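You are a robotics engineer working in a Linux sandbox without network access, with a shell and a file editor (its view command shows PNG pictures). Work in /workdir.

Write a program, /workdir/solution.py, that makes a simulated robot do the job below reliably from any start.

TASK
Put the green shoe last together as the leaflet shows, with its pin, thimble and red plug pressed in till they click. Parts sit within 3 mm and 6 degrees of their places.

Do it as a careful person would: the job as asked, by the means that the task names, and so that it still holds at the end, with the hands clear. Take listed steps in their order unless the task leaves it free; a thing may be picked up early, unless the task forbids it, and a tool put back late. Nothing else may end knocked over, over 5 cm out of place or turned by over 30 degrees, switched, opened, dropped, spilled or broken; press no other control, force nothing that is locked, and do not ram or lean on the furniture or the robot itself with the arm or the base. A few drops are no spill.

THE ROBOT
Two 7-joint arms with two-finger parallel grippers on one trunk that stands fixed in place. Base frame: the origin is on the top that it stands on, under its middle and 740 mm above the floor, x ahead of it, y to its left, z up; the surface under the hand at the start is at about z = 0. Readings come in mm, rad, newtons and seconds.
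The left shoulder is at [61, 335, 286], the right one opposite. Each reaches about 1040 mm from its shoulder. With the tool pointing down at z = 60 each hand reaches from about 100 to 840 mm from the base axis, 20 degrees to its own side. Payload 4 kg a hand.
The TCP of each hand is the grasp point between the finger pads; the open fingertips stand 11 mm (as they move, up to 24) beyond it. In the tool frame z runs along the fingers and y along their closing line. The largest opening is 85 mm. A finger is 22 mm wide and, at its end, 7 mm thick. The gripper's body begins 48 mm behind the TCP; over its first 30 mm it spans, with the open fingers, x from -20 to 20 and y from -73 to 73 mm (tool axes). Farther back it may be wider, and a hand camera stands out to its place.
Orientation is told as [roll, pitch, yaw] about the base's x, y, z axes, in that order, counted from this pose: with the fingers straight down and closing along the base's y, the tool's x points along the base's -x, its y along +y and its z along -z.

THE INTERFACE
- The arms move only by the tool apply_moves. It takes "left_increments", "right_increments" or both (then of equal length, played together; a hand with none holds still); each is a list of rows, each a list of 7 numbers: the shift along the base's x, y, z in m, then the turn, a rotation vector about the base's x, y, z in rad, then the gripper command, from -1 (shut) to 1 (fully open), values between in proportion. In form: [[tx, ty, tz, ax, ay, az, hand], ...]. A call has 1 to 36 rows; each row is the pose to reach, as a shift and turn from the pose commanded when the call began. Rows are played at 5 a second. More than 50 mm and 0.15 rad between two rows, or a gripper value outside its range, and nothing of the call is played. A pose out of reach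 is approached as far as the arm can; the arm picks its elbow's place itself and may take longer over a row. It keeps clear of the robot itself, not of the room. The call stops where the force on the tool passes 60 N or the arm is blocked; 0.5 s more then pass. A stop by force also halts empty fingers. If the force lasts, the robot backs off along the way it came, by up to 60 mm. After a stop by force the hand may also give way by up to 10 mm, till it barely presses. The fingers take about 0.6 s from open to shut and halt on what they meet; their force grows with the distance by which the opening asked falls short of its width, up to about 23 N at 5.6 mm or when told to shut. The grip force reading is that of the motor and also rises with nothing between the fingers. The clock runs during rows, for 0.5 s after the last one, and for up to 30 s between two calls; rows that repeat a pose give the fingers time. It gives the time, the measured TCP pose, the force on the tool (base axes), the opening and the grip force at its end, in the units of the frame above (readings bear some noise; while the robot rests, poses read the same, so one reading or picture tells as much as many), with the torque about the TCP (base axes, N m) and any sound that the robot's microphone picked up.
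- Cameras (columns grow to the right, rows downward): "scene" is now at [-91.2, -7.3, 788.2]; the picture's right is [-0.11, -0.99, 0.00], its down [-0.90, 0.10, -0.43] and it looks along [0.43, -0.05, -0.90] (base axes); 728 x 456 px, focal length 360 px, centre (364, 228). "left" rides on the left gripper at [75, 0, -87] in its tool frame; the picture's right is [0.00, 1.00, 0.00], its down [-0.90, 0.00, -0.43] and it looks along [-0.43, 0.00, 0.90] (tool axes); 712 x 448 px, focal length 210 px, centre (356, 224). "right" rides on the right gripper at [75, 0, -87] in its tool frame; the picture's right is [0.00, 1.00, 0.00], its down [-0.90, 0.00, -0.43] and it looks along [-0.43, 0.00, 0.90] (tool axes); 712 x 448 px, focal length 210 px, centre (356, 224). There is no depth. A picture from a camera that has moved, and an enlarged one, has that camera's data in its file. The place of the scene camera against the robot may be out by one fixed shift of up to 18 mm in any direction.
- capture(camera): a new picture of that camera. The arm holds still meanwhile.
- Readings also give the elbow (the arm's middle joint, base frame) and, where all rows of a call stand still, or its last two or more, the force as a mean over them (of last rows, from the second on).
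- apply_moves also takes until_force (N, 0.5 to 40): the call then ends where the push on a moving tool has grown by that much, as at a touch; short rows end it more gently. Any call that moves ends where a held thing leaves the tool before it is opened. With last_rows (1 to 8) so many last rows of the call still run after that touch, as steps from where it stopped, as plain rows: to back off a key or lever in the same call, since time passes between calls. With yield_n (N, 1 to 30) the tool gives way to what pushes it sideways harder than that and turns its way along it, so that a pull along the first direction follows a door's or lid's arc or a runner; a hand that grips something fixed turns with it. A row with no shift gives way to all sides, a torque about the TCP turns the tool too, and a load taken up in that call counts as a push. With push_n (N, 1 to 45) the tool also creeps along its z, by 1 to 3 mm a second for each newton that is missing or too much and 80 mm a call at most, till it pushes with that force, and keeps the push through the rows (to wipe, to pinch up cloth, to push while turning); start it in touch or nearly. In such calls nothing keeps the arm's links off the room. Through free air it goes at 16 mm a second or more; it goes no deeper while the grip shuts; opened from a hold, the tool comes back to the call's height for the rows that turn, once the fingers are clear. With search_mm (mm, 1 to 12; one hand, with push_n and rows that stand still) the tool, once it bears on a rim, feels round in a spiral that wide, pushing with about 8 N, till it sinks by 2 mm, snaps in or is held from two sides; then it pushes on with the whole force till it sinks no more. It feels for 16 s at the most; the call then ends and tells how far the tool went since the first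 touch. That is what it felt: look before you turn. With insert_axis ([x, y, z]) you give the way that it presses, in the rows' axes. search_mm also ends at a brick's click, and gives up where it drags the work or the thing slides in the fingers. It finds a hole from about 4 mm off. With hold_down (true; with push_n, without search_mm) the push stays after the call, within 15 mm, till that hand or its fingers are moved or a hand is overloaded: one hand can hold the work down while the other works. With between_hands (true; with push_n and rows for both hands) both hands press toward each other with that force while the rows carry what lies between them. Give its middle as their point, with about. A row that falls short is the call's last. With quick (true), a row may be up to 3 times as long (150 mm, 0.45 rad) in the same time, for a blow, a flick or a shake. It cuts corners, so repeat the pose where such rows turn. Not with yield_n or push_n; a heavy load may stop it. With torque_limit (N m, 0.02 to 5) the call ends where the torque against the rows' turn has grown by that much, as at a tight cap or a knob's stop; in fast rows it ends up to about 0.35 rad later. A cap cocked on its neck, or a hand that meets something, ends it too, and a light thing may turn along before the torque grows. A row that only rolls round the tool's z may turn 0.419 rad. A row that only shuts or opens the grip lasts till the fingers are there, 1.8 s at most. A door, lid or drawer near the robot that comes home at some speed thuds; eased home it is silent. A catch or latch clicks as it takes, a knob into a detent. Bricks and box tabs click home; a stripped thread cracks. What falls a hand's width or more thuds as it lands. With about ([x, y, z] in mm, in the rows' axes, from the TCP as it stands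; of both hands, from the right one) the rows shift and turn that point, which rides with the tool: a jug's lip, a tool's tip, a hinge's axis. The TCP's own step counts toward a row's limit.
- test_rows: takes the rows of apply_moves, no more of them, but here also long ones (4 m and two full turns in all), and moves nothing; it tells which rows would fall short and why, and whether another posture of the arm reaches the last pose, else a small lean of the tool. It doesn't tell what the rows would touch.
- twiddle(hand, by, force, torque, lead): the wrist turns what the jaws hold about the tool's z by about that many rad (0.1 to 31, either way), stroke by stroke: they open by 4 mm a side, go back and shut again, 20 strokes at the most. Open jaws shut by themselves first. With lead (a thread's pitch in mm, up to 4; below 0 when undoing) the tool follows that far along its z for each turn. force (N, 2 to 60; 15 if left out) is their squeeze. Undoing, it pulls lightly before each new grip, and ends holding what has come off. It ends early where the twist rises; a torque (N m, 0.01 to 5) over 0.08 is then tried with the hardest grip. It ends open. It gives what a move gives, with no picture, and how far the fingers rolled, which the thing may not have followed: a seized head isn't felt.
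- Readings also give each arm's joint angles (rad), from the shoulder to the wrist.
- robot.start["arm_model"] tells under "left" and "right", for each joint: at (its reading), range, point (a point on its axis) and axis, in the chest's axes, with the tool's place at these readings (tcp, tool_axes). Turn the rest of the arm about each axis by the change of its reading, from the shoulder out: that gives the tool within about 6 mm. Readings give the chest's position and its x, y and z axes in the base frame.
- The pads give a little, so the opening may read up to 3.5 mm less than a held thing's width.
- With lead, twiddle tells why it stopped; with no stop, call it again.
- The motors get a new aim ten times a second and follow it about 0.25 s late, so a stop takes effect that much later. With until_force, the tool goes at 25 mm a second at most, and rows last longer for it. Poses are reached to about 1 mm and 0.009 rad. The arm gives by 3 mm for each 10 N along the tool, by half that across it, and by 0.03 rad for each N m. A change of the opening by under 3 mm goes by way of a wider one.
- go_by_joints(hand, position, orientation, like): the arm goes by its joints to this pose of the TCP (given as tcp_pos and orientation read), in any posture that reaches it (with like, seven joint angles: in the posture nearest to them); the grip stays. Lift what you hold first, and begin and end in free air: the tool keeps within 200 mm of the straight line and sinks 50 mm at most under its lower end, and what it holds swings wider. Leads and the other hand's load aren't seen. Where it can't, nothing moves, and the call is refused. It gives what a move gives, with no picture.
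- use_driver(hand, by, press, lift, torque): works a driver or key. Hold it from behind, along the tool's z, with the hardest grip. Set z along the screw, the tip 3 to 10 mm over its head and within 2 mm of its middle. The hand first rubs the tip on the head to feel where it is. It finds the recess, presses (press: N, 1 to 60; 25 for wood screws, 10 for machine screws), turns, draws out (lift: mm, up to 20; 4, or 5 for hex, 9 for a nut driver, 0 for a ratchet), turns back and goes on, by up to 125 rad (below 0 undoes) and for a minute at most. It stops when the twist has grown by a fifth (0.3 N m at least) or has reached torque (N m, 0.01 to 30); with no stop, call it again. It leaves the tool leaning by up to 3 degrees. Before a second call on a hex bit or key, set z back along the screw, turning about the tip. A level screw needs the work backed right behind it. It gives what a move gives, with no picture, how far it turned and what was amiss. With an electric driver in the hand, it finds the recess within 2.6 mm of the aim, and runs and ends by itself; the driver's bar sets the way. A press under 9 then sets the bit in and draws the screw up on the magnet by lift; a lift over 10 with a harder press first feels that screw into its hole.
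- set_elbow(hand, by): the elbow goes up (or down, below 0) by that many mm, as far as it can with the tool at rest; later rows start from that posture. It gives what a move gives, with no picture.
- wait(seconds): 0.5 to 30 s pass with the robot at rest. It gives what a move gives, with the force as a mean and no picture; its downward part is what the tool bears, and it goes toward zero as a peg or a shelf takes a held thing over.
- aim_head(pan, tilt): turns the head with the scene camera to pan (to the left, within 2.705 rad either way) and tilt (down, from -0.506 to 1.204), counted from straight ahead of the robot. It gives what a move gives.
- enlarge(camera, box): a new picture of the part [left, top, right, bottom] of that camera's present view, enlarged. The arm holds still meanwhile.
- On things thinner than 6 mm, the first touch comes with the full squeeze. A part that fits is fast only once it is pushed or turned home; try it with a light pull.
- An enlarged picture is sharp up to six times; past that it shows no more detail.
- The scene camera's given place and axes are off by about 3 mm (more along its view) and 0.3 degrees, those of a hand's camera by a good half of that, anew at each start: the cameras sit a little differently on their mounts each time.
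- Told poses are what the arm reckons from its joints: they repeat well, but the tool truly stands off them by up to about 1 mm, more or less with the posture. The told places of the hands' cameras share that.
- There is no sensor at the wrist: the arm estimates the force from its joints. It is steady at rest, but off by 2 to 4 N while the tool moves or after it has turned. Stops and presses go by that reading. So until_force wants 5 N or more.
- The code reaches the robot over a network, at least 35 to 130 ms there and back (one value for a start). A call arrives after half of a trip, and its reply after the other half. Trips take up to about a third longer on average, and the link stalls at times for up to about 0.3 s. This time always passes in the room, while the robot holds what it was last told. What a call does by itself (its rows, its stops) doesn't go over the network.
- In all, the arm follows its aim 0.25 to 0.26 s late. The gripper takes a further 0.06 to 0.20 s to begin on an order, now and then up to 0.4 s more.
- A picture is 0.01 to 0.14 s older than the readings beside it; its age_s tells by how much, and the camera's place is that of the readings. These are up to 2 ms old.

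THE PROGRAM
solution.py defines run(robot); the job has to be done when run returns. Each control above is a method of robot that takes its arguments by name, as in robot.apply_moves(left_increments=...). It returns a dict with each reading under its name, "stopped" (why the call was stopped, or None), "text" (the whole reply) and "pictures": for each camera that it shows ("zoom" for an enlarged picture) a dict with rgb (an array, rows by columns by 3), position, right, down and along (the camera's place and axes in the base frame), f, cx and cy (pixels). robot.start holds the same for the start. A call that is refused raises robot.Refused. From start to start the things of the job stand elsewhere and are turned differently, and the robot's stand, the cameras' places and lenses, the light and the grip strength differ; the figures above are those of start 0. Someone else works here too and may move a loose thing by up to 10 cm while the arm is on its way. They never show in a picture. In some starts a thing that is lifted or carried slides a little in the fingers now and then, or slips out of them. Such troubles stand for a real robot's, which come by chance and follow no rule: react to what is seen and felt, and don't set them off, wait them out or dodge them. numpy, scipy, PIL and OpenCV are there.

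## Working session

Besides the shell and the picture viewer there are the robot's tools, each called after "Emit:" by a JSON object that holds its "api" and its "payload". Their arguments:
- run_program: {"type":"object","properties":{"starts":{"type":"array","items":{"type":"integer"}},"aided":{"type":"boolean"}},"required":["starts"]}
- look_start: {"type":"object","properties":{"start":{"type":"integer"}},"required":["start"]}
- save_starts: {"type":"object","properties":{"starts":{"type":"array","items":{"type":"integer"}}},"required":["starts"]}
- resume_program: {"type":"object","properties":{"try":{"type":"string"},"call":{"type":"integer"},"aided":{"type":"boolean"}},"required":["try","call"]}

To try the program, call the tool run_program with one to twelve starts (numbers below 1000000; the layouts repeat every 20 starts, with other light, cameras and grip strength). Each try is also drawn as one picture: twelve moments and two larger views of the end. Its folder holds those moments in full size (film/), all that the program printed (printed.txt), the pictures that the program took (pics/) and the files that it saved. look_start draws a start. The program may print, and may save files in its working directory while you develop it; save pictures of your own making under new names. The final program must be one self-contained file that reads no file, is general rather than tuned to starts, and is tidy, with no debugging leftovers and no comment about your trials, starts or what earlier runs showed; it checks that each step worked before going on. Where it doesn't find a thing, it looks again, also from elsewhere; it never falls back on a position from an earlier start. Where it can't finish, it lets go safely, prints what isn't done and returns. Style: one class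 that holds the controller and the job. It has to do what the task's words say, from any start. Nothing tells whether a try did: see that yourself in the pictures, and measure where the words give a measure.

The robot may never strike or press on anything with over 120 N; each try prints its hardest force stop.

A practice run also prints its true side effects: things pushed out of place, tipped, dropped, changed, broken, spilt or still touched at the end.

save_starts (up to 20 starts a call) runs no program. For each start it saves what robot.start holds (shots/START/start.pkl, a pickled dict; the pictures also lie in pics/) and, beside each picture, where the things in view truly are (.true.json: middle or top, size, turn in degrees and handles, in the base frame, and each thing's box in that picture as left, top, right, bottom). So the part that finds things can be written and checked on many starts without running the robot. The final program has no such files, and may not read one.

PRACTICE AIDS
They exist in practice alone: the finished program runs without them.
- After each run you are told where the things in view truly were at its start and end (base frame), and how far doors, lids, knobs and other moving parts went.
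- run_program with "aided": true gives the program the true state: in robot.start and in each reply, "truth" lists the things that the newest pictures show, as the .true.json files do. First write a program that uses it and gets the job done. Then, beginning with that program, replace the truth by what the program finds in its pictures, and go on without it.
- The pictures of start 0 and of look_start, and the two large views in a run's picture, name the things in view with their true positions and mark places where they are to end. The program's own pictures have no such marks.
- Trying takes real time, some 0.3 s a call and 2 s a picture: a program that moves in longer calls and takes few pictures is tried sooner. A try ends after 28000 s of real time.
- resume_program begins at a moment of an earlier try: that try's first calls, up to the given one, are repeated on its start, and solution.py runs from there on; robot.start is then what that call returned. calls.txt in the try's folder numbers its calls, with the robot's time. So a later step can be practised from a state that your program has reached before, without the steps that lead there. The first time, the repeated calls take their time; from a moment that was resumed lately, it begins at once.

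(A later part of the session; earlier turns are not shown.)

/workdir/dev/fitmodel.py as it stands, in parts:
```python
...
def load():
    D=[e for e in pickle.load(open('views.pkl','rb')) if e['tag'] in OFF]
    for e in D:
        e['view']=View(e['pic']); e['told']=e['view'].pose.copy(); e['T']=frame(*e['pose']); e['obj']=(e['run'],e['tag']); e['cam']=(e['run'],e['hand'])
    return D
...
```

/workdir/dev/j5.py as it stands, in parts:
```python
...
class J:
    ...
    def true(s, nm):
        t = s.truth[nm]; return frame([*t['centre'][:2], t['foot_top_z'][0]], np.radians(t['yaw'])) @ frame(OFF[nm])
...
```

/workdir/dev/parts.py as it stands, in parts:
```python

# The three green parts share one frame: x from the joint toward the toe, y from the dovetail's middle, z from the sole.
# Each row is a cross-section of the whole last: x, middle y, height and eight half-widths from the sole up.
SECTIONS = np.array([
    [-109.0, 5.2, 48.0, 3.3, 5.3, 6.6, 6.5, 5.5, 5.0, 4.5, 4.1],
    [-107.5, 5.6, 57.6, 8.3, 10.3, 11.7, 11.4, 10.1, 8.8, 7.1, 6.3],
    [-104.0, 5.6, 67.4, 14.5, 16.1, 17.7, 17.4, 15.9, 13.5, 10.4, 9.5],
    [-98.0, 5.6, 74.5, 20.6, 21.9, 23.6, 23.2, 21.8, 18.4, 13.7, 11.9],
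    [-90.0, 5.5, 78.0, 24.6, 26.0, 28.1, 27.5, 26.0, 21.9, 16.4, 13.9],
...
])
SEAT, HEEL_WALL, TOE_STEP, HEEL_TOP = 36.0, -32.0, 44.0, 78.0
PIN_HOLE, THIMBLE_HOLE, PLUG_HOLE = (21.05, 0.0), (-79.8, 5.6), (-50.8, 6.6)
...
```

Emit:
{"api": "run_program", "payload": {"starts": [15], "aided": true}}

```text
start 15: the program ran to its end; ended at 80 s after 82 calls; force stops 0; side effects: none; picture: runs/008_start15/film.png
truly, at the start (base frame, mm): last forepart middle [291.0, -70.0, 23.0], turned -138.0 degrees; last heel part middle [376.0, 112.0, 39.0], turned -35.0 degrees; instep block middle [237.0, 247.0, 21.0], turned -25.0 degrees; lock pin middle [433.0, -138.0, 17.0], turned -152.0 degrees; steel thimble middle [461.0, -233.0, 16.0], turned -160.0 degrees; size plug middle [281.0, -226.0, 7.0], turned 82.0 degrees; fittings holder middle [376.0, -320.0, 8.0], turned -90.0 degrees; leaflet middle [623.0, -80.0, 133.0], turned -90.0 degrees; parts bin middle [601.0, -525.0, 63.0], turned -94.0 degrees
truly, at the end (base frame, mm): last forepart middle [291.0, -70.0, 23.0], turned -138.0 degrees; last heel part middle [376.0, 112.0, 39.0], turned -35.0 degrees; instep block middle [237.0, 247.0, 21.0], turned -25.0 degrees; lock pin middle [433.0, -138.0, 17.0], turned -152.0 degrees; steel thimble middle [461.0, -233.0, 16.0], turned -160.0 degrees; size plug middle [281.0, -226.0, 7.0], turned 82.0 degrees; fittings holder middle [376.0, -320.0, 8.0], turned -90.0 degrees; leaflet middle [623.0, -80.0, 133.0], turned -90.0 degrees; parts bin middle [601.0, -525.0, 63.0], turned -94.0 degrees
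693, 0.353, 0.133, 1.798, -0.052, 0.995, -0.532] 66.2
  cmd [30.  0.  0.  0.  0.  0.] err [-0.6 -0.4  0.3] [ 0.004  0.001 -0.001] [0.653, 0.405, 0.138, 1.712, -0.061, 1.028, -0.49] 66.9
  cmd [30. 30.  0.  0.  0.  0.] err [-0.2  0.  -0.2] [ 0.002 -0.    -0.001] [0.599, 0.374, 0.145, 1.766, -0.061, 1.004, -0.426] 67.7
  cmd [ 0. 30.  0.  0.  0.  0.] err [-0.6  0.  -0.6] [ 0.004 -0.002 -0.001] [0.635, 0.319, 0.136, 1.85, -0.047, 0.972, -0.475] 68.4
  cmd [0. 0. 0. 0. 0. 0.] err [-0.2 -0.2  0. ] [ 0.005 -0.    -0.001] [0.688, 0.354, 0.124, 1.794, -0.045, 0.997, -0.543] 69.2
big rep4
  cmd [30.  0.  0.  0.  0.  0.] err [-0.8  0.2  0. ] [-0.001  0.002 -0.   ] [0.646, 0.403, 0.127, 1.716, -0.056, 1.025, -0.496] 70.5
  cmd [30. 30.  0.  0.  0.  0.] err [-0.3 -0.1 -0.1] [-0.001  0.    -0.   ] [0.593, 0.374, 0.134, 1.765, -0.054, 1.005, -0.433] 71.9
  cmd [ 0. 30.  0.  0.  0.  0.] err [-0.1  0.6  0.2] [-0.001  0.    -0.   ] [0.627, 0.319, 0.126, 1.847, -0.044, 0.976, -0.476] 73.2
  cmd [0. 0. 0. 0. 0. 0.] err [-0.5  0.2  0. ] [-0.001  0.    -0.   ] [0.677, 0.353, 0.112, 1.796, -0.042, 0.995, -0.543] 74.5
  cmd [30.  0.  0.  0.  0.  0.] err [-0.4  0.9 -0.4] [-0.001  0.    -0.   ] [0.637, 0.403, 0.117, 1.716, -0.051, 1.023, -0.497] 75.9
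  cmd [30. 30.  0.  0.  0.  0.] err [-0.5  0.5 -0.3] [-0.001  0.    -0.   ] [0.585, 0.374, 0.124, 1.765, -0.051, 1.005, -0.436] 77.2
  cmd [ 0. 30.  0.  0.  0.  0.] err [-0.5  0.2 -0.1] [-0.001  0.    -0.   ] [0.62, 0.319, 0.115, 1.847, -0.04, 0.976, -0.482] 78.6
  cmd [0. 0. 0. 0. 0. 0.] err [-0.5  0.2  0. ] [-0.001  0.    -0.   ] [0.67, 0.353, 0.101, 1.796, -0.038, 0.993, -0.548] 79.9
time: 79.9
left_tcp_pos: [399.5, 100.4, 199.8]
left_orientation: [-0.002, 0.003, 3.136]
left_force: [1.0, 4.4, 7.4]
left_mean force: [0.84, 3.91, 7.07]
left_ft_torque: [-0.54, 0.08, 0.13]
left_gripper_width: 85.3
left_grip_force: 0.0
left_joint angles: [0.67, 0.353, 0.101, 1.796, -0.038, 0.993, -0.548]
left_elbow: [176.9, 244.0, 681.0]
right_tcp_pos: [472.5, -268.3, 263.9]
right_orientation: [0.0, 0.0, 0.0]
right_force: [-0.6, 0.7, 0.4]
right_mean force: [-0.23, 0.51, 0.28]
right_ft_torque: [-0.09, 0.04, 0.04]
right_gripper_width: 85.3
right_grip_force: 0.0
right_joint angles: [-0.63, 0.618, -1.286, 1.616, 0.604, 1.37, 2.409]
right_elbow: [247.0, -478.9, 632.1]
left joints allow a turn about the tool's z of: [4.887, -3.665]
chest position: [0.2, -0.1, 285.7]
chest axes: [[1.0, 0.0, 0.0], [0.0, 1.0, 0.0], [0.0, 0.0, 1.0]]
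head pan, tilt: [-0.326, 0.92]
```

```bash
cd /workdir; head -75 runs/008_start15/printed.txt
```

```text
zero
  cmd [0. 0. 0. 0. 0. 0.] err [0.1 0.  0. ] [0. 0. 0.] [0.672, 0.351, 0.108, 1.799, -0.044, 0.991, -0.541] 7.3
  cmd [0. 0. 0. 0. 0. 0.] err [0.1 0.  0. ] [0. 0. 0.] [0.672, 0.351, 0.108, 1.799, -0.044, 0.991, -0.541] 8.0
  cmd [0. 0. 0. 0. 0. 0.] err [0.1 0.  0. ] [0. 0. 0.] [0.672, 0.351, 0.108, 1.799, -0.044, 0.991, -0.541] 8.8
  cmd [0. 0. 0. 0. 0. 0.] err [0.1 0.1 0. ] [0. 0. 0.] [0.672, 0.351, 0.108, 1.799, -0.044, 0.991, -0.541] 9.5
x .2
  cmd [0.2 0.  0.  0.  0.  0. ] err [-0.2 -0.1  0. ] [0. 0. 0.] [0.672, 0.351, 0.108, 1.799, -0.044, 0.991, -0.541] 10.2
  cmd [0.4 0.  0.  0.  0.  0. ] err [-0.4 -0.1  0. ] [0. 0. 0.] [0.672, 0.351, 0.108, 1.799, -0.044, 0.991, -0.541] 11.0
  cmd [0.6 0.  0.  0.  0.  0. ] err [ 0.4 -0.3  0.1] [0. 0. 0.] [0.672, 0.353, 0.108, 1.796, -0.045, 0.993, -0.539] 11.8
  cmd [0.8 0.  0.  0.  0.  0. ] err [ 0.2 -0.3  0.1] [0. 0. 0.] [0.672, 0.353, 0.108, 1.796, -0.044, 0.991, -0.539] 12.5
  cmd [1. 0. 0. 0. 0. 0.] err [ 0.  -0.3  0.2] [0. 0. 0.] [0.672, 0.353, 0.108, 1.796, -0.044, 0.991, -0.539] 13.2
  cmd [1.2 0.  0.  0.  0.  0. ] err [-0.2 -0.3  0.2] [0. 0. 0.] [0.672, 0.353, 0.108, 1.796, -0.044, 0.991, -0.539] 14.0
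  cmd [1.4 0.  0.  0.  0.  0. ] err [-0.4 -0.3  0.2] [0. 0. 0.] [0.672, 0.353, 0.108, 1.796, -0.044, 0.991, -0.539] 14.8
  cmd [1.6 0.  0.  0.  0.  0. ] err [ 0.1 -0.6 -0.1] [0. 0. 0.] [0.672, 0.354, 0.108, 1.792, -0.045, 0.993, -0.539] 15.5
  cmd [1.4 0.  0.  0.  0.  0. ] err [ 0.2 -0.6 -0.2] [0. 0. 0.] [0.672, 0.354, 0.108, 1.792, -0.045, 0.993, -0.539] 16.2
  cmd [1.2 0.  0.  0.  0.  0. ] err [ 0.4 -0.6 -0.2] [0. 0. 0.] [0.672, 0.354, 0.108, 1.792, -0.045, 0.993, -0.539] 17.0
  cmd [1. 0. 0. 0. 0. 0.] err [ 0.  -0.2  0. ] [0. 0. 0.] [0.672, 0.353, 0.108, 1.796, -0.044, 0.991, -0.539] 17.7
  cmd [0.8 0.  0.  0.  0.  0. ] err [ 0.2 -0.2  0. ] [0. 0. 0.] [0.672, 0.353, 0.108, 1.796, -0.044, 0.991, -0.539] 18.5
  cmd [0.6 0.  0.  0.  0.  0. ] err [ 0.4 -0.2  0. ] [0. 0. 0.] [0.672, 0.353, 0.108, 1.796, -0.044, 0.991, -0.539] 19.2
  cmd [0.4 0.  0.  0.  0.  0. ] err [ 0.6 -0.2  0. ] [0. 0. 0.] [0.672, 0.353, 0.108, 1.796, -0.044, 0.991, -0.539] 20.0
  cmd [0.2 0.  0.  0.  0.  0. ] err [ 0.8 -0.2  0. ] [0. 0. 0.] [0.672, 0.353, 0.108, 1.796, -0.044, 0.991, -0.539] 20.7
  cmd [0. 0. 0. 0. 0. 0.] err [-0.2  0.2  0.1] [0. 0. 0.] [0.672, 0.351, 0.108, 1.799, -0.044, 0.991, -0.541] 21.5
y .2 rep 3
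  cmd [0.  0.2 0.  0.  0.  0. ] err [ 0.  -0.2  0. ] [0. 0. 0.] [0.672, 0.351, 0.108, 1.799, -0.044, 0.991, -0.541] 22.6
  cmd [0.  0.4 0.  0.  0.  0. ] err [ 0.  -0.4  0. ] [0. 0. 0.] [0.672, 0.351, 0.108, 1.799, -0.044, 0.991, -0.541] 23.8
  cmd [0.  0.6 0.  0.  0.  0. ] err [ 0.  -0.6  0. ] [0. 0. 0.] [0.672, 0.351, 0.108, 1.799, -0.044, 0.991, -0.541] 24.9
  cmd [0.  0.8 0.  0.  0.  0. ] err [ 0.4 -0.1 -0.2] [0. 0. 0.] [0.67, 0.351, 0.108, 1.799, -0.044, 0.99, -0.538] 26.1
  cmd [0. 1. 0. 0. 0. 0.] err [ 0.5 -0.3 -0.3] [0. 0. 0.] [0.67, 0.351, 0.108, 1.799, -0.044, 0.99, -0.538] 27.2
  cmd [0.  1.2 0.  0.  0.  0. ] err [ 0.5 -0.6 -0.2] [0. 0. 0.] [0.67, 0.351, 0.108, 1.799, -0.044, 0.99, -0.538] 28.4
  cmd [0.  1.4 0.  0.  0.  0. ] err [ 0.4 -0.8 -0.3] [0. 0. 0.] [0.67, 0.351, 0.108, 1.799, -0.044, 0.99, -0.538] 29.5
  cmd [0.  1.6 0.  0.  0.  0. ] err [ 0.4 -1.  -0.3] [0. 0. 0.] [0.67, 0.351, 0.108, 1.799, -0.044, 0.991, -0.538] 30.7
  cmd [0.  1.4 0.  0.  0.  0. ] err [ 0.5 -0.7 -0.3] [0. 0. 0.] [0.67, 0.351, 0.108, 1.799, -0.044, 0.99, -0.538] 31.8
  cmd [0.  1.2 0.  0.  0.  0. ] err [ 0.4 -0.5 -0.3] [0. 0. 0.] [0.67, 0.351, 0.108, 1.799, -0.044, 0.991, -0.538] 33.0
  cmd [0. 1. 0. 0. 0. 0.] err [ 0.4 -0.4 -0.3] [0. 0. 0.] [0.67, 0.351, 0.108, 1.799, -0.044, 0.991, -0.538] 34.1
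  cmd [0.  0.8 0.  0.  0.  0. ] err [ 0.4 -0.1 -0.3] [0. 0. 0.] [0.67, 0.351, 0.108, 1.799, -0.044, 0.991, -0.538] 35.3
  cmd [0.  0.6 0.  0.  0.  0. ] err [ 0.4  0.  -0.3] [0. 0. 0.] [0.67, 0.351, 0.108, 1.799, -0.044, 0.991, -0.538] 36.4
  cmd [0.  0.4 0.  0.  0.  0. ] err [ 0.2 -0.6 -0.2] [0. 0. 0.] [0.672, 0.351, 0.108, 1.799, -0.044, 0.991, -0.541] 37.5
  cmd [0.  0.2 0.  0.  0.  0. ] err [ 0.2 -0.4 -0.2] [0. 0. 0.] [0.672, 0.351, 0.108, 1.799, -0.044, 0.991, -0.541] 38.7
  cmd [0. 0. 0. 0. 0. 0.] err [ 0.2 -0.2 -0.2] [0. 0. 0.] [0.672, 0.351, 0.108, 1.799, -0.044, 0.991, -0.541] 39.9
z -3
  cmd [ 0.  0. -3.  0.  0.  0.] err [0.3 0.  0.5] [0. 0. 0.] [0.672, 0.354, 0.108, 1.803, -0.045, 0.984, -0.541] 40.8
  cmd [ 0.  0. -6.  0.  0.  0.] err [ 0.2 -0.2  0. ] [0.    0.002 0.   ] [0.672, 0.36, 0.108, 1.808, -0.045, 0.974, -0.539] 41.7
  cmd [ 0.  0. -9.  0.  0.  0.] err [0.4 0.  0.5] [0.    0.002 0.   ] [0.672, 0.363, 0.106, 1.812, -0.045, 0.965, -0.539] 42.7
  cmd [  0.   0. -12.   0.   0.   0.] err [ 0.3 -0.3  0. ] [0.    0.002 0.   ] [0.67, 0.37, 0.106, 1.817, -0.047, 0.955, -0.539] 43.6
  cmd [  0.   0. -15.   0.   0.   0.] err [ 0.4 -0.2  0.5] [0. 0. 0.] [0.67, 0.374, 0.106, 1.82, -0.047, 0.948, -0.538] 44.6
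  cmd [  0.   0. -18.   0.   0.   0.] err [ 0.5 -0.4  0.2] [0.    0.002 0.   ] [0.67, 0.377, 0.105, 1.826, -0.047, 0.937, -0.538] 45.5
  cmd [  0.   0. -15.   0.   0.   0.] err [ 0.5 -0.5  0.4] [0. 0. 0.] [0.67, 0.372, 0.106, 1.822, -0.047, 0.946, -0.538] 46.5
  cmd [  0.   0. -12.   0.   0.   0.] err [ 0.1 -0.3  0.6] [0. 0. 0.] [0.67, 0.367, 0.106, 1.817, -0.045, 0.956, -0.539] 47.4
  cmd [ 0.  0. -9.  0.  0.  0.] err [ 0.2 -0.2  0.5] [0. 0. 0.] [0.67, 0.363, 0.106, 1.813, -0.045, 0.963, -0.539] 48.4
  cmd [ 0.  0. -6.  0.  0.  0.] err [ 0.1 -0.1  0.6] [0. 0. 0.] [0.67, 0.358, 0.106, 1.808, -0.044, 0.974, -0.541] 49.3
  cmd [ 0.  0. -3.  0.  0.  0.] err [-0.1 -0.2  0.1] [0. 0. 0.] [0.67, 0.354, 0.106, 1.805, -0.044, 0.981, -0.541] 50.3
  cmd [0. 0. 0. 0. 0. 0.] err [ 0.8 -0.3  0.7] [0. 0. 0.] [0.67, 0.353, 0.106, 1.796, -0.044, 0.993, -0.541] 51.2
yaw
  cmd [0.    0.    0.    0.    0.    0.002] err [-0.1  0.1 -0.2] [ 0.     0.    -0.002] [0.67, 0.353, 0.106, 1.796, -0.044, 0.993, -0.541] 52.0
  cmd [0.    0.    0.    0.    0.    0.004] err [-0.1  0.1 -0.1] [ 0.     0.    -0.004] [0.67, 0.353, 0.106, 1.796, -0.044, 0.993, -0.541] 52.7
  cmd [0.    0.    0.    0.    0.    0.006] err [-0.1  0.  -0.2] [-0.     -0.      0.0022] [0.672, 0.353, 0.108, 1.796, -0.044, 0.993, -0.55] 53.5
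  cmd [0.    0.    0.    0.    0.    0.008] err [-0.1  0.1 -0.2] [-0.     -0.      0.0002] [0.672, 0.353, 0.108, 1.796, -0.044, 0.993, -0.55] 54.2
  cmd [0.   0.   0.   0.   0.   0.01] err [-0.1  0.1 -0.2] [-0.     -0.     -0.0018] [0.672, 0.353, 0.108, 1.796, -0.044, 0.993, -0.55] 55.0
  cmd [0.    0.    0.    0.    0.    0.012] err [-0.1  0.1 -0.2] [-0.     -0.     -0.0038] [0.672, 0.353, 0.108, 1.796, -0.044, 0.993, -0.55] 55.7
  cmd [0.    0.    0.    0.    0.    0.014] err [-0.1  0.  -0.2] [-0.      0.001   0.0032] [0.674, 0.353, 0.11, 1.796, -0.045, 0.993, -0.557] 56.5
  cmd [0.    0.    0.    0.    0.    0.016] err [-0.1  0.  -0.2] [-0.      0.001   0.0012] [0.674, 0.353, 0.11, 1.796, -0.045, 0.993, -0.557] 57.2
  cmd [0.    0.    0.    0.    0.    0.014] err [-0.1  0.  -0.2] [-0.      0.001   0.0012] [0.674, 0.353, 0.11, 1.796, -0.045, 0.993, -0.557] 58.0
  cmd [0.    0.    0.    0.    0.    0.012] err [-0.1  0.  -0.2] [-0.      0.001   0.0052] [0.674, 0.353, 0.11, 1.796, -0.045, 0.993, -0.557] 58.7
  cmd [0.   0.   0.   0.   0.   0.01] err [-0.1  0.  -0.2] [ 0.      0.001  -0.0038] [0.672, 0.353, 0.108, 1.796, -0.044, 0.993, -0.55] 59.5
  cmd [0.    0.    0.    0.    0.    0.008] err [-0.1  0.  -0.2] [0.     0.001  0.0002] [0.672, 0.353, 0.108, 1.796, -0.044, 0.993, -0.55] 60.2
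  cmd [0.    0.    0.    0.    0.    0.006] err [-0.1  0.  -0.2] [0.     0.001  0.0002] [0.672, 0.353, 0.108, 1.796, -0.044, 0.993, -0.55] 60.9
  cmd [0.    0.    0.    0.    0.    0.004] err [-0.1  0.  -0.2] [0.     0.001  0.0022] [0.672, 0.353, 0.108, 1.796, -0.044, 0.993, -0.55] 61.7
  cmd [0.    0.    0.    0.    0.    0.002] err [-0.1  0.  -0.2] [0.     0.001  0.0062] [0.672, 0.353, 0.108, 1.796, -0.044, 0.993, -0.55] 62.4
  cmd [0. 0. 0. 0. 0. 0.] err [-0.1  0.1 -0.3] [0.    0.001 0.   ] [0.67, 0.353, 0.106, 1.796, -0.044, 0.993, -0.541] 63.2
big
  cmd [30.  0.  0.  0.  0.  0.] err [-0.6  0.9  0.2] [0.    0.003 0.   ] [0.656, 0.403, 0.148, 1.716, -0.068, 1.026, -0.48] 63.9
  cmd [30. 30.  0.  0.  0.  0.] err [-0.9  0.2  0.1] [-0.001 -0.001 -0.002] [0.606, 0.37, 0.155, 1.77, -0.068, 1.002, -0.419] 64.7
  cmd [ 0. 30.  0.  0.  0.  0.] err [-1.2  0.4 -0.3] [-0.    -0.002 -0.002] [0.642, 0.316, 0.147, 1.854, -0.054, 0.97, -0.464] 65.4
  cmd [0. 0. 0. 0. 0. 0.] err [-0.8  0.1  0.1] [ 0.002 -0.    -0.002] [0.693, 0.353, 0.133, 1.798, -0.052, 0.995, -0.532] 66.2
  cmd [30.  0.  0.  0.  0.  0.] err [-0.6 -0.4  0.3] [ 0.004  0.001 -0.001] [0.653, 0.405, 0.138, 1.712, -0.061, 1.028, -0.49] 66.9
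```

```bash
cd /workdir; sed -n 55,85p runs/007_start15/calls.txt | cut -c1-220
```

```text
55 74.8 s apply_moves
56 75.9 s apply_moves
57 75.9 s enlarge
58 77.1 s apply_moves
59 77.2 s enlarge
60 78.2 s apply_moves
61 79.1 s apply_moves
62 80.0 s apply_moves
63 81.0 s apply_moves
64 84.0 s apply_moves
65 85.6 s apply_moves
66 87.2 s apply_moves
67 87.2 s enlarge
68 90.6 s apply_moves
69 91.4 s set_elbow
70 91.5 s capture
71 94.9 s apply_moves
72 94.9 s enlarge
73 96.2 s apply_moves
74 96.9 s apply_moves
75 97.7 s apply_moves
76 98.4 s apply_moves
77 99.2 s apply_moves
78 99.9 s apply_moves
79 100.7 s apply_moves
80 101.4 s apply_moves
81 102.3 s apply_moves
82 104.0 s apply_moves
83 105.6 s apply_moves
84 105.6 s enlarge
85 106.8 s apply_moves
```

```bash
cd /workdir; cat > solution.py <<'EOF'
import numpy as np
def run(robot):
    h='left'; w=-1
    def st(r,t=''):
        print(t, r['time'], r[h+'_tcp_pos'], r[h+'_orientation'], 'F', r[h+'_force'], 'T', r[h+'_ft_torque'], r[h+'_gripper_width'], r['stopped'], [l for l in r['text'].split('\n') if 'heard' in l])
    st(robot.start)
    for k in range(27):
        r=robot.apply_moves(left_increments=[[0,0,-0.002,0,0,0,w]]*2); st(r,k)
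        if r[h+'_force'][2]>30: break
    r=robot.capture(camera='left')
EOF
```

```text
(no output)
```

Emit:
{"api": "resume_program", "payload": {"try": "007_start15", "call": 63}}

```text
start 15: the program ran to its end; ended at 107 s after 28 calls; force stops 0; side effects: sl heel is still touched; picture: runs/009_start15/film.png
truly, at the start (base frame, mm): last forepart middle [291.0, -70.0, 23.0], turned -138.0 degrees; last heel part middle [376.0, 112.0, 39.0], turned -35.0 degrees; instep block middle [237.0, 247.0, 21.0], turned -25.0 degrees; lock pin middle [433.0, -138.0, 17.0], turned -152.0 degrees; steel thimble middle [461.0, -233.0, 16.0], turned -160.0 degrees; size plug middle [281.0, -226.0, 7.0], turned 82.0 degrees; fittings holder middle [376.0, -320.0, 8.0], turned -90.0 degrees; leaflet middle [623.0, -80.0, 133.0], turned -90.0 degrees; parts bin middle [601.0, -525.0, 63.0], turned -94.0 degrees
truly, at the end (base frame, mm): last forepart middle [257.0, -44.0, 23.0], turned -126.0 degrees; last heel part middle [316.0, 42.0, 39.0], turned -126.0 degrees; instep block middle [237.0, 247.0, 21.0], turned -25.0 degrees; lock pin middle [433.0, -138.0, 17.0], turned -152.0 degrees; steel thimble middle [461.0, -233.0, 16.0], turned -160.0 degrees; size plug middle [281.0, -226.0, 7.0], turned 82.0 degrees; leaflet middle [623.0, -80.0, 133.0], turned -90.0 degrees; fittings holder middle [376.0, -320.0, 8.0], turned -90.0 degrees; parts bin middle [601.0, -525.0, 63.0], turned -94.0 degrees
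F [-0.6, 0.7, -5.1] T [-0.28, 0.02, 0.12] 54.8 None []
4 85.7 [324.3, 52.5, 83.9] [-0.002, -0.005, 0.897] F [-0.2, 1.0, -5.6] T [-0.26, 0.0, 0.04] 54.8 None []
5 86.7 [324.3, 52.5, 81.9] [-0.002, -0.007, 0.897] F [-1.5, 0.4, -4.8] T [-0.08, -0.14, 0.06] 54.8 None []
6 87.6 [324.4, 52.6, 79.9] [-0.002, -0.005, 0.897] F [-0.2, -0.5, -5.0] T [-0.01, 0.12, 0.08] 54.8 None []
7 88.6 [324.4, 52.5, 77.7] [-0.002, -0.005, 0.897] F [0.2, -1.0, -6.5] T [0.07, 0.18, 0.05] 54.8 None []
8 89.5 [324.2, 52.6, 75.9] [-0.002, -0.005, 0.897] F [-1.1, -1.0, -5.5] T [0.05, -0.05, 0.1] 54.8 None []
9 90.5 [324.5, 52.6, 73.9] [-0.002, -0.005, 0.897] F [-0.5, -1.7, -4.3] T [0.2, 0.07, 0.02] 54.8 None []
10 91.4 [324.2, 52.2, 72.1] [-0.002, -0.005, 0.897] F [-0.6, -2.5, -5.8] T [0.44, 0.09, 0.02] 54.8 None []
11 92.3 [324.3, 52.3, 69.7] [-0.002, -0.007, 0.897] F [-0.7, -2.9, -5.4] T [0.43, -0.05, 0.0] 54.8 None []
12 93.3 [324.4, 52.3, 68.1] [-0.002, -0.005, 0.897] F [-1.2, -2.2, -5.0] T [0.27, -0.06, 0.1] 54.8 None []
13 94.2 [324.4, 52.4, 66.0] [-0.002, -0.005, 0.897] F [-0.1, -2.9, -4.7] T [0.31, 0.05, 0.11] 54.8 None []
14 95.2 [324.5, 52.4, 63.9] [-0.002, -0.005, 0.897] F [0.5, -2.4, -5.1] T [0.3, 0.11, 0.07] 54.8 None []
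15 96.1 [324.3, 52.3, 62.0] [-0.002, -0.005, 0.897] F [0.3, -1.9, -5.8] T [0.08, 0.1, 0.11] 54.8 None []
16 97.1 [324.6, 52.4, 60.3] [-0.002, -0.007, 0.899] F [0.4, -0.5, -6.0] T [-0.18, 0.14, 0.11] 54.8 None []
17 98.0 [324.4, 51.9, 57.9] [-0.002, -0.007, 0.897] F [0.3, -2.6, -6.0] T [0.24, 0.18, 0.1] 54.8 None []
18 99.0 [324.5, 52.1, 56.0] [-0.002, -0.007, 0.897] F [0.6, -1.9, -5.7] T [0.22, 0.23, 0.06] 54.8 None []
19 99.9 [324.3, 52.1, 53.9] [-0.002, -0.007, 0.897] F [0.3, -2.4, -5.6] T [0.39, 0.17, 0.07] 54.8 None []
20 100.9 [324.3, 51.8, 51.7] [-0.002, -0.005, 0.897] F [1.6, -1.7, -6.4] T [0.26, 0.32, 0.1] 54.8 None []
21 101.8 [324.4, 51.9, 49.6] [-0.002, -0.005, 0.897] F [0.9, -2.0, -6.4] T [0.23, 0.23, 0.16] 54.8 None []
22 102.8 [324.3, 52.0, 47.8] [-0.002, -0.005, 0.897] F [1.4, -1.1, -6.1] T [0.03, 0.32, 0.13] 54.8 None []
23 103.7 [324.5, 52.2, 45.9] [-0.002, -0.005, 0.897] F [0.1, -0.9, -6.3] T [0.02, 0.21, 0.06] 54.8 None []
24 104.7 [324.6, 52.1, 45.8] [-0.002, -0.005, 0.897] F [0.1, -0.2, -1.7] T [-0.02, 0.28, 0.03] 54.8 None []
25 105.6 [324.6, 52.0, 45.8] [-0.002, -0.005, 0.897] F [-0.9, 1.1, 3.5] T [-0.03, 0.25, 0.05] 54.8 None []
26 106.6 [324.7, 52.0, 45.8] [-0.002, -0.005, 0.897] F [-1.8, 1.8, 8.5] T [0.05, 0.24, 0.05] 54.8 None []
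```

```bash
cd /workdir; cat runs/$(ls runs | tail -1)/printed.txt
```

```text
 81.0 [324.7, 52.1, 93.4] [-0.002, -0.005, 0.899] F [-0.5, -0.6, -4.5] T [0.03, 0.05, -0.11] 54.8 None []
0 81.9 [324.4, 52.2, 91.2] [-0.002, -0.007, 0.897] F [-1.0, -0.5, -4.2] T [-0.01, -0.02, -0.05] 54.8 None []
1 82.9 [324.4, 52.3, 89.4] [-0.002, -0.005, 0.897] F [-1.1, -0.3, -4.6] T [-0.03, -0.09, -0.05] 54.8 None []
2 83.8 [324.4, 52.4, 87.6] [-0.002, -0.005, 0.897] F [-1.1, -0.5, -5.3] T [0.01, -0.14, 0.0] 54.8 None []
3 84.8 [324.2, 52.5, 85.6] [-0.002, -0.005, 0.897] F [-0.6, 0.7, -5.1] T [-0.28, 0.02, 0.12] 54.8 None []
4 85.7 [324.3, 52.5, 83.9] [-0.002, -0.005, 0.897] F [-0.2, 1.0, -5.6] T [-0.26, 0.0, 0.04] 54.8 None []
5 86.7 [324.3, 52.5, 81.9] [-0.002, -0.007, 0.897] F [-1.5, 0.4, -4.8] T [-0.08, -0.14, 0.06] 54.8 None []
6 87.6 [324.4, 52.6, 79.9] [-0.002, -0.005, 0.897] F [-0.2, -0.5, -5.0] T [-0.01, 0.12, 0.08] 54.8 None []
7 88.6 [324.4, 52.5, 77.7] [-0.002, -0.005, 0.897] F [0.2, -1.0, -6.5] T [0.07, 0.18, 0.05] 54.8 None []
8 89.5 [324.2, 52.6, 75.9] [-0.002, -0.005, 0.897] F [-1.1, -1.0, -5.5] T [0.05, -0.05, 0.1] 54.8 None []
9 90.5 [324.5, 52.6, 73.9] [-0.002, -0.005, 0.897] F [-0.5, -1.7, -4.3] T [0.2, 0.07, 0.02] 54.8 None []
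10 91.4 [324.2, 52.2, 72.1] [-0.002, -0.005, 0.897] F [-0.6, -2.5, -5.8] T [0.44, 0.09, 0.02] 54.8 None []
11 92.3 [324.3, 52.3, 69.7] [-0.002, -0.007, 0.897] F [-0.7, -2.9, -5.4] T [0.43, -0.05, 0.0] 54.8 None []
12 93.3 [324.4, 52.3, 68.1] [-0.002, -0.005, 0.897] F [-1.2, -2.2, -5.0] T [0.27, -0.06, 0.1] 54.8 None []
13 94.2 [324.4, 52.4, 66.0] [-0.002, -0.005, 0.897] F [-0.1, -2.9, -4.7] T [0.31, 0.05, 0.11] 54.8 None []
14 95.2 [324.5, 52.4, 63.9] [-0.002, -0.005, 0.897] F [0.5, -2.4, -5.1] T [0.3, 0.11, 0.07] 54.8 None []
15 96.1 [324.3, 52.3, 62.0] [-0.002, -0.005, 0.897] F [0.3, -1.9, -5.8] T [0.08, 0.1, 0.11] 54.8 None []
16 97.1 [324.6, 52.4, 60.3] [-0.002, -0.007, 0.899] F [0.4, -0.5, -6.0] T [-0.18, 0.14, 0.11] 54.8 None []
17 98.0 [324.4, 51.9, 57.9] [-0.002, -0.007, 0.897] F [0.3, -2.6, -6.0] T [0.24, 0.18, 0.1] 54.8 None []
18 99.0 [324.5, 52.1, 56.0] [-0.002, -0.007, 0.897] F [0.6, -1.9, -5.7] T [0.22, 0.23, 0.06] 54.8 None []
19 99.9 [324.3, 52.1, 53.9] [-0.002, -0.007, 0.897] F [0.3, -2.4, -5.6] T [0.39, 0.17, 0.07] 54.8 None []
20 100.9 [324.3, 51.8, 51.7] [-0.002, -0.005, 0.897] F [1.6, -1.7, -6.4] T [0.26, 0.32, 0.1] 54.8 None []
21 101.8 [324.4, 51.9, 49.6] [-0.002, -0.005, 0.897] F [0.9, -2.0, -6.4] T [0.23, 0.23, 0.16] 54.8 None []
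22 102.8 [324.3, 52.0, 47.8] [-0.002, -0.005, 0.897] F [1.4, -1.1, -6.1] T [0.03, 0.32, 0.13] 54.8 None []
23 103.7 [324.5, 52.2, 45.9] [-0.002, -0.005, 0.897] F [0.1, -0.9, -6.3] T [0.02, 0.21, 0.06] 54.8 None []
24 104.7 [324.6, 52.1, 45.8] [-0.002, -0.005, 0.897] F [0.1, -0.2, -1.7] T [-0.02, 0.28, 0.03] 54.8 None []
25 105.6 [324.6, 52.0, 45.8] [-0.002, -0.005, 0.897] F [-0.9, 1.1, 3.5] T [-0.03, 0.25, 0.05] 54.8 None []
26 106.6 [324.7, 52.0, 45.8] [-0.002, -0.005, 0.897] F [-1.8, 1.8, 8.5] T [0.05, 0.24, 0.05] 54.8 None []
```

```bash
cd /workdir
mkdir -p src; cat > src/geo.py <<'EOF'
"""Puts the green shoe last together: heel part, instep block, pin, thimble and plug, in the leaflet's order.

Things are found by matching models of them to the edges in the pictures. Lengths are in mm, poses are 4 x 4 matrices.
"""
from itertools import product
from types import SimpleNamespace

import cv2
import numpy as np
from scipy.spatial import cKDTree
from scipy.spatial.transform import Rotation

UP = np.array([0.0, 0.0, 1.0])


# ---------------------------------------------------------------- geometry

def length(v):
    return np.linalg.norm(v, axis=-1)


def unit(v):
    return np.asarray(v, float) / np.maximum(length(v), 1e-12)[..., None]


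def rot(vector):
    return Rotation.from_rotvec(np.array(vector, float)).as_matrix()


def rotvec(matrix):
    return Rotation.from_matrix(matrix[:3, :3]).as_rotvec()


def frame(position=(0, 0, 0), turn=0.0):
    """A pose from a position and a rotation matrix or a yaw."""
    out = np.eye(4)
    out[:3, :3] = turn if np.ndim(turn) else rot([0, 0, turn])
    out[:3, 3] = position
    return out


def inverse(pose):
    return frame(-pose[:3, :3].T @ pose[:3, 3], pose[:3, :3].T)


def carry(pose, points):
    """Points moved by a pose or by each of a stack of poses."""
    if pose.ndim == 2:
        return np.asarray(points, float) @ pose[:3, :3].T + pose[:3, 3]
    return np.asarray(points, float) @ pose[:, :3, :3].transpose(0, 2, 1) + pose[:, None, :3, 3]


def shifted(pose, shift):
    return frame(pose[:3, 3] + shift, pose[:3, :3])


def yaw_of(matrix):
    return np.arctan2(matrix[1, 0] - matrix[0, 1], matrix[0, 0] + matrix[1, 1])


def lean_of(pose):
    return np.arccos(np.clip(pose[2, 2], -1, 1))


def wrap(angle):
    return (angle + np.pi) % (2 * np.pi) - np.pi


def turns(count):
    return np.arange(count) * 2 * np.pi / count


# ---------------------------------------------------------------- shapes

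def circle(x, y, radius, z, count=24):
    return np.c_[x + radius * np.cos(turns(count)), y + radius * np.sin(turns(count)), np.full(count, float(z))]


def box(low, high):
    (a, b, c), (d, e, f) = low, high
    return [[(a, b, z), (d, b, z), (d, e, z), (a, e, z)] for z in (c, f)]


def turned(profile, centre=(0, 0), count=32):
    return [circle(*centre, radius, z, count) for radius, z in profile]


def surface_points(triangles, spacing):
    """Points spread evenly over the triangles."""
    points = []
    for a, b, c in triangles:
        n, m = (int(max(length(u), length(v)) / spacing * 1.5) + 2 for u, v in ((b - a, c - a), (c - b, c - b)))
        s, t = np.linspace(0, 1, n)[:, None, None], np.linspace(0, 1, m)[None, :, None]
        points.append((a + s * (b - a + t * (c - b))).reshape(-1, 3))
    points = np.vstack(points)
    return points[np.unique((points / spacing).round(), axis=0, return_index=True)[1]]


def make_shape(solids, lines=(), unsure=None, smooth=None, spacing=None):
    """A mesh from stacks of rings, with lines drawn on it.

    unsure picks the edge points that do not show, smooth the creases that are really rounded.
    """
    points, faces, drawn = [], [], []
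    for rings in solids:
        count, size = np.shape(rings)[:2]
        index = len(points) + np.arange(count * size).reshape(count, size)
        points.extend(np.reshape(rings, (-1, 3)))
        after = np.roll(index, -1, 1)
        mesh = [np.stack([index[:-1], after[:-1], after[1:]], -1), np.stack([index[:-1], after[1:], index[1:]], -1)]
        for end in (index[0][::-1], index[-1]):
            a, b = end[:size // 2], end[::-1][:size // 2]
            mesh += [np.stack([a[:-1], a[1:], b[1:]], -1), np.stack([a[:-1], b[1:], b[:-1]], -1)]
        mesh = np.vstack([m.reshape(-1, 3) for m in mesh])
        faces.append(mesh if np.linalg.det(np.array(points)[mesh]).sum() > 0 else mesh[:, ::-1])
    for line in lines:
        index = len(points) + np.arange(len(line))
        points.extend(line)
        drawn.extend(zip(index[:-1], index[1:]))
    points = np.array(points, float)
    _, first, same = np.unique(points.round(5), axis=0, return_index=True, return_inverse=True)
    faces = first[same.ravel()][np.vstack(faces)]
    a, b, c = points[faces].transpose(1, 0, 2)
    normals = np.cross(b - a, c - a)
    faces, normals = faces[length(normals) > 1e-6], unit(normals[length(normals) > 1e-6])
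    neighbours = {}
    for number, face in enumerate(faces):
        for k in range(3):
            neighbours.setdefault(tuple(sorted((face[k], face[k - 1]))), []).append(number)
    edges = np.array(list(neighbours) + drawn)
    sides = np.array([(f[0], f[-1]) for f in neighbours.values()] + [(-1, -1)] * len(drawn))
    sharp = np.sum(normals[sides[:, 0]] * normals[sides[:, 1]], 1) < 0.83
    if smooth:
        sharp &= ~smooth(points[edges].mean(1))
    corners = points[np.unique(faces)]
    middle = (corners.min(0) + corners.max(0)) / 2
    return SimpleNamespace(triangles=points[faces], normals=normals, edges=points[edges], sides=sides, sharp=sharp,
                           drawn=sides[:, 0] < 0, unsure=unsure, corners=corners, middle=middle,
                           radius=length(corners - middle).max(),
                           cloud=surface_points(points[faces], spacing) if spacing else corners)


def facing(shape, eye):
    return np.sum((eye - shape.triangles[:, 0]) * shape.normals, 1) > 0


def covered(shape, eye, points):
    """Which of the points the shape hides from the eye."""
    front = facing(shape, eye)
    a, b, c = (shape.triangles[front] - eye).transpose(1, 0, 2)
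    sight = points - eye
    inside = (sight @ np.cross(a, b).T < 0) & (sight @ np.cross(b, c).T < 0) & (sight @ np.cross(c, a).T < 0)
    ray, face = np.nonzero(inside)
    normals = shape.normals[front][face]
    share = np.sum(a[face] * normals, 1) / np.minimum(np.sum(sight[ray] * normals, 1), -1e-9)
    out = np.zeros(len(points), bool)
    out[ray[(1 - share) * length(sight[ray]) > 1.2]] = True
    return out


def contour(shape, pose, eye, spacing, screens=()):
    """Points along the edges seen from the eye, and their directions. screens are (shape, pose) pairs in the way."""
    own_eye = carry(inverse(pose), eye)
    one, two = facing(shape, own_eye)[shape.sides.T]
    chosen = np.nonzero(shape.drawn | (one != two) | (one & two & shape.sharp))[0]
    a, b = shape.edges[chosen].transpose(1, 0, 2)
    ends = np.cumsum(length(b - a) * np.where(shape.drawn[chosen], 2.0, 1.0))
    marks = np.arange(spacing / 2, ends[-1], spacing)
    which, starts = np.searchsorted(ends, marks), np.r_[0, ends[:-1]]
    points = a[which] + (b - a)[which] * ((marks - starts[which]) / (ends - starts)[which])[:, None]
    seen = ~covered(shape, own_eye, points)
    if shape.unsure:
        seen &= ~shape.unsure(points) | shape.drawn[chosen][which]
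    points = carry(pose, points)
    for other, place in screens:
        seen &= ~covered(other, carry(inverse(place), eye), carry(inverse(place), points))
    return points[seen], unit(b - a)[which][seen] @ pose[:3, :3].T


# ---------------------------------------------------------------- pictures

def camera_pose(picture):
    axes = np.array([picture["right"], picture["down"], picture["along"]], float).T
    return frame(picture["position"], Rotation.from_matrix(axes).as_matrix())


def make_view(picture, shift=0.0):
    """A picture with its pinhole camera, whose told place is corrected by shift."""
    pose = shifted(camera_pose(picture), shift)
    rgb = np.ascontiguousarray(picture["rgb"])
    r, g, b = cv2.GaussianBlur(rgb.astype(np.float32), (0, 0), 0.9).transpose(2, 0, 1)
    return SimpleNamespace(pose=pose, eye=pose[:3, 3], f=picture["f"], centre=np.array([picture["cx"], picture["cy"]]),
                           size=np.array(rgb.shape[1::-1]), rgb=rgb,
                           tones=np.dstack([(r + g + b) / 3, 2 * (g - b), 1.5 * (r - g)]))


def project(view, points):
    p = carry(inverse(view.pose), points)
    return view.centre + view.f * p[..., :2] / np.maximum(p[..., 2:], 1e-3)


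def grain(view, point):
    """The size of a pixel at this point."""
    return max((point - view.eye) @ view.pose[:3, 2], 1.0) / view.f


def rays(view, pixels):
    p = (np.asarray(pixels, float) - view.centre) / view.f
    return np.concatenate([p, np.ones_like(p[..., :1])], -1) @ view.pose[:3, :3].T


def on_level(view, pixels, z):
    """Where the pixels' rays come down to the height z."""
    sight = rays(view, pixels)
    return view.eye + sight * (z - view.eye[2]) / np.minimum(sight[..., 2:], -1e-6)


def in_picture(view, pixels, margin=0):
    return np.all((pixels > margin) & (pixels < view.size - margin), -1)


def sample(image, pixels):
    grid = np.asarray(pixels - 0.5, np.float32)
    return cv2.remap(image, grid[..., 0], grid[..., 1], cv2.INTER_LINEAR, borderMode=cv2.BORDER_REPLICATE)


def nearest_edges(view, points, directions, span):
    """For each edge point: the plane through the eye and the picture's edge within span pixels, and its strength."""
    pixels = project(view, points)
    along = unit(project(view, points + 0.1 * directions) - pixels)
    across = np.c_[-along[:, 1], along[:, 0]]
    steps = np.arange(-np.ceil(span) - 2, np.ceil(span) + 3)
    line = pixels[:, None] + steps[None, :, None] * across[:, None]
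    profile = sum(sample(view.tones, line + k * along[:, None]) for k in (-3, -1.5, 0, 1.5, 3)) / 5
    slope = length(profile[:, 2:] - profile[:, :-2]) / (profile[..., :1].mean(1) + 14)
    peak = (slope[:, 1:-1] >= slope[:, 2:]) & (slope[:, 1:-1] >= slope[:, :-2])
    merit = np.sqrt(slope[:, 1:-1]) * peak * np.exp(-1.2 * (steps[2:-2] / span) ** 2)
    best, rows = merit.argmax(1), np.arange(len(points))
    before, top, after = (slope[rows, best + k] for k in range(3))
    shift = steps[2:-2][best] + np.clip(0.5 * (before - after) / np.minimum(before - 2 * top + after, -1e-6), -1, 1)
    found = pixels + shift[:, None] * across
    strength = np.clip((top - 0.022) / 0.07, 0, 1) * (merit[rows, best] > 0) * in_picture(view, found, 3)
    return unit(np.cross(rays(view, found), rays(view, found + along))), strength


def fit(shape, views, pose, spread, reach, screens=(), start=None):
    """Move a shape till its edges lie on those in the views; give its pose and the share of its edges found.

    spread is the doubt about the given pose (along and about the base's axes, at the shape's middle) and reach is
    how far from start, or else from that pose, the edges are looked for.
    """
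    prior, stiffness, share = pose, np.diag(np.asarray(spread, float) ** -2), 0.0
    pose = prior if start is None else start
    for near in np.r_[reach, np.geomspace(reach, 0.7, 4 + int(2 * np.log2(max(reach, 1)))), 0.7]:
        middle = carry(pose, shape.middle)
        matrix, hits = stiffness.copy(), []
        pull = stiffness @ np.r_[middle - carry(prior, shape.middle), rotvec(pose @ inverse(prior))]
        for view in views:
            points, directions = contour(shape, pose, view.eye, shape.radius / 45, screens)
            seen, pixel = in_picture(view, project(view, points), 4), grain(view, middle)
            if seen.sum() < 12:
                continue
            points = points[seen]
            planes, strength = nearest_edges(view, points, directions[seen], max(2.5, near / pixel))
            miss = np.sum(planes * (points - view.eye), 1)
            weight = strength / (1 + (miss / max(0.35 * near, pixel)) ** 2) ** 2 / (0.5 + 3 * pixel) ** 2
            slopes = np.c_[planes, np.cross(points - middle, planes)]
            matrix += slopes.T @ (slopes * weight[:, None])
            pull += slopes.T @ (weight * miss)
            hits.append(np.minimum(1, 3 * strength) * (abs(miss) < 0.3 + pixel))
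        if not hits:
            return pose, 0.0
        step = -np.linalg.solve(matrix, pull)
        turn = rot(step[3:])
        pose = frame(middle + step[:3] - turn @ middle, turn) @ pose
        share = np.concatenate(hits).mean()
    return pose, share

EOF
python3 - <<'EOF'
import re
s=open('/workdir/dev/parts.py').read()
tab=s[s.index('# The three green'):s.index('SEAT, HEEL_WALL')]
open('/workdir/src/parts.py','w').write('''
# ---------------------------------------------------------------- the things of the job

'''+tab+'''SEAT, HEEL_WALL, TOE_STEP = 36.0, -32.0, 44.0
PIN_HOLE, THIMBLE_HOLE, PLUG_HOLE = (21.05, 0.0), (-79.8, 5.6), (-50.8, 6.6)
FORE, HEEL, INSTEP = "last forepart", "last heel part", "instep block"
PIN, THIMBLE, PLUG = "lock pin", "steel thimble", "size plug"
LEAFLET, BIN, HOLDER = "leaflet", "parts bin", "fittings holder"
BLOCKS, FITTINGS, FIXTURES = (FORE, HEEL, INSTEP), (PIN, THIMBLE, PLUG), (LEAFLET, BIN, HOLDER)


def loft(back, front, low=0.0, high=np.inf, ends=(0.0, 0.0)):
    """The rings of the last between two sections and two heights; ends shifts the first and the last ring."""
    rings = []
    for x, y, top, *widths in SECTIONS[(SECTIONS[:, 0] >= back) & (SECTIONS[:, 0] <= front)]:
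        k = min(1.0, top / 42)
        levels = np.array([0, 3 * k, 12 * k, 24 * k, SEAT * k, (SEAT * k + top - 2 * k) / 2, top - 2 * k, top])
        z = np.clip(levels, low, high)
        w = np.interp(z, levels, widths)
        x += ends[0] * (x == back) + ends[1] * (x == front)
        rings.append(np.c_[np.full(16, x), np.r_[y - w, y + w[::-1]], np.r_[z, z[::-1]]])
    return rings


def rim(centre, radius, z=None):
    """The closed edge of a round hole; with no height given it lies on the last's top."""
    ring = circle(*centre, radius, z or 0)
    if z is None:
        ring[:, 2] = np.interp(ring[:, 0], SECTIONS[:, 0], SECTIONS[:, 2])
    return np.vstack([ring, ring[:1]])


def dovetail(z, inset):
    return [(0.5, inset - 7.95, z), (inset - 18, inset - 13, z), (inset - 18, 13 - inset, z), (0.5, 7.95 - inset, z)]


def rounded(points):
    return (points[:, 0] > 46) | (points[:, 0] < -90)


FORE_BODY = loft(0, TOE_STEP, high=SEAT, ends=(0, 0.43)) + loft(TOE_STEP, 200, ends=(0.43, 0))
HEEL_BACK = loft(-200, HEEL_WALL, ends=(0, -0.2))
DOWEL = turned([(3, SEAT), (3, 43.3), (1.5, 45)], (-8.95, 0), 12)
HEEL_HOLES = [rim(THIMBLE_HOLE, 7.2), rim(PLUG_HOLE, 7.2)]
SLOT = [(-0.15, -8.4, 0), (-0.15, -8.4, SEAT), (-18.1, -13.4, SEAT),
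        (-18.1, 13.4, SEAT), (-0.15, 8.4, SEAT), (-0.15, 8.4, 0)]
SHAPES = {
    FORE: make_shape([FORE_BODY, [dovetail(0, 0), dovetail(33.5, 0), dovetail(SEAT, 1.85)], DOWEL],
                     [rim(PIN_HOLE, 3.2, SEAT)], lambda p: (abs(p[:, 0]) < 0.6) & (abs(p[:, 1]) < 5.5), rounded, 2.5),
    HEEL: make_shape([HEEL_BACK + loft(HEEL_WALL, 0, high=SEAT, ends=(-0.2, -0.15))], HEEL_HOLES + [SLOT],
                     lambda p: (p[:, 0] > -1) & (abs(p[:, 1]) < 8.3), rounded, 2.5),
    INSTEP: make_shape([loft(HEEL_WALL, TOE_STEP, low=SEAT, ends=(0, 0.15))], [rim(PIN_HOLE, 7.7)], spacing=2.5),
    PIN: make_shape([turned([(2.4, 0), (3, 0.8), (3, 23), (6.5, 23), (6.5, 33), (5.7, 34)])], spacing=1.5),
    THIMBLE: make_shape([turned([(6.3, 0), (7, 0.8), (7, 30), (9, 30), (9, 32)])], [rim((0, 0), 5, 32)], spacing=1.5),
    PLUG: make_shape([turned([(6.3, 0), (7, 0.8), (7, 12.3), (6.3, 13)])], spacing=1.5),
    LEAFLET: make_shape([[[(0, y, 1), (1.5, y, 0), (154.5, y, 264), (153, y, 265)] for y in (-210, 210)]], spacing=6),
    BIN: make_shape([box((-117.5, -75, 0), (117.5, 75, 125))], spacing=6),
    HOLDER: make_shape([box((-66, -24, 0), (66, 24, 16))], [rim((0, 0), 7.5, 16)], spacing=3),
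}
# The last as it looks with one, two and all three of its blocks in place.
STAGES = [
    SHAPES[FORE],
    make_shape([HEEL_BACK + loft(HEEL_WALL, -1, high=SEAT, ends=(-0.2, 0)) + FORE_BODY, DOWEL],
               HEEL_HOLES + [SLOT, rim(PIN_HOLE, 3.2, SEAT)], None, rounded, 2.5),
    make_shape([loft(-200, 200)], HEEL_HOLES + [rim(PIN_HOLE, 7.7)], None, rounded, 2.5),
]
''')
EOF
cd src; time python3 -c "
exec(open('geo.py').read()+open('parts.py').read())
for k,v in SHAPES.items(): print(k,len(v.cloud),len(v.triangles))
import pickle,json
t=json.load(open('../shots/15/pics/000_scene.true.json')); print(t if isinstance(t,list) else t)
" | cut -c1-1800
```

```text
last forepart 4618 452
last heel part 5170 344
instep block 2335 124
lock pin 590 380
steel thimble 1058 316
size plug 466 252
leaflet 5713 12
parts bin 4610 12
fittings holder 2010 12
{'time_s': 0.0, 'things': [{'name': 'last forepart', 'centre': [291.0, -70.0, 23.0], 'size': [136.0, 75.0, 45.0], 'yaw': -138.0, 'tilt': 0, 'foot_top_z': [0.0, 45.0], 'box': [312, 276, 359, 307]}, {'name': 'last heel part', 'centre': [376.0, 112.0, 39.0], 'size': [109.0, 63.0, 78.0], 'yaw': -35.0, 'tilt': 0, 'foot_top_z': [0.0, 78.0], 'box': [248, 264, 286, 304]}, {'name': 'instep block', 'centre': [237.0, 247.0, 21.0], 'size': [76.0, 54.0, 42.0], 'yaw': -25.0, 'tilt': 0, 'foot_top_z': [0.0, 42.0], 'box': [205, 333, 236, 367]}, {'name': 'lock pin', 'centre': [433.0, -138.0, 17.0], 'size': [13.0, 13.0, 34.0], 'yaw': -152.0, 'tilt': 0, 'foot_top_z': [0.0, 34.0]}, {'name': 'steel thimble', 'centre': [461.0, -233.0, 16.0], 'size': [18.0, 18.0, 32.0], 'yaw': -160.0, 'tilt': 0, 'foot_top_z': [0.0, 32.0], 'box': [367, 226, 373, 236]}, {'name': 'size plug', 'centre': [281.0, -226.0, 7.0], 'size': [14.0, 14.0, 13.0], 'yaw': 82.0, 'tilt':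 0, 'foot_top_z': [0.0, 13.0]}, {'name': 'fittings holder', 'centre': [376.0, -320.0, 8.0], 'size': [48.0, 132.0, 16.0], 'yaw': -90.0, 'tilt': 0, 'foot_top_z': [0.0, 16.0], 'box': [390, 228, 420, 266]}, {'name': 'leaflet', 'centre': [623.0, -80.0, 133.0], 'size': [420.0, 193.0, 265.0], 'yaw': -90.0, 'tilt': 0, 'foot_top_z': [0.0, 265.0], 'box': [233, 125, 379, 248]}, {'name': 'parts bin', 'centre': [601.0, -525.0, 63.0], 'size': [150.0, 235.0, 125.0], 'yaw': -94.0, 'tilt': 0, 'foot_top_z': [0.0, 125.0], 'handles': [[487.0, -517.0, 65.0]], 'box': [402, 137, 471, 211]}]}
real	0m0.976s
user	0m0.980s
sys	0m0.088s
```

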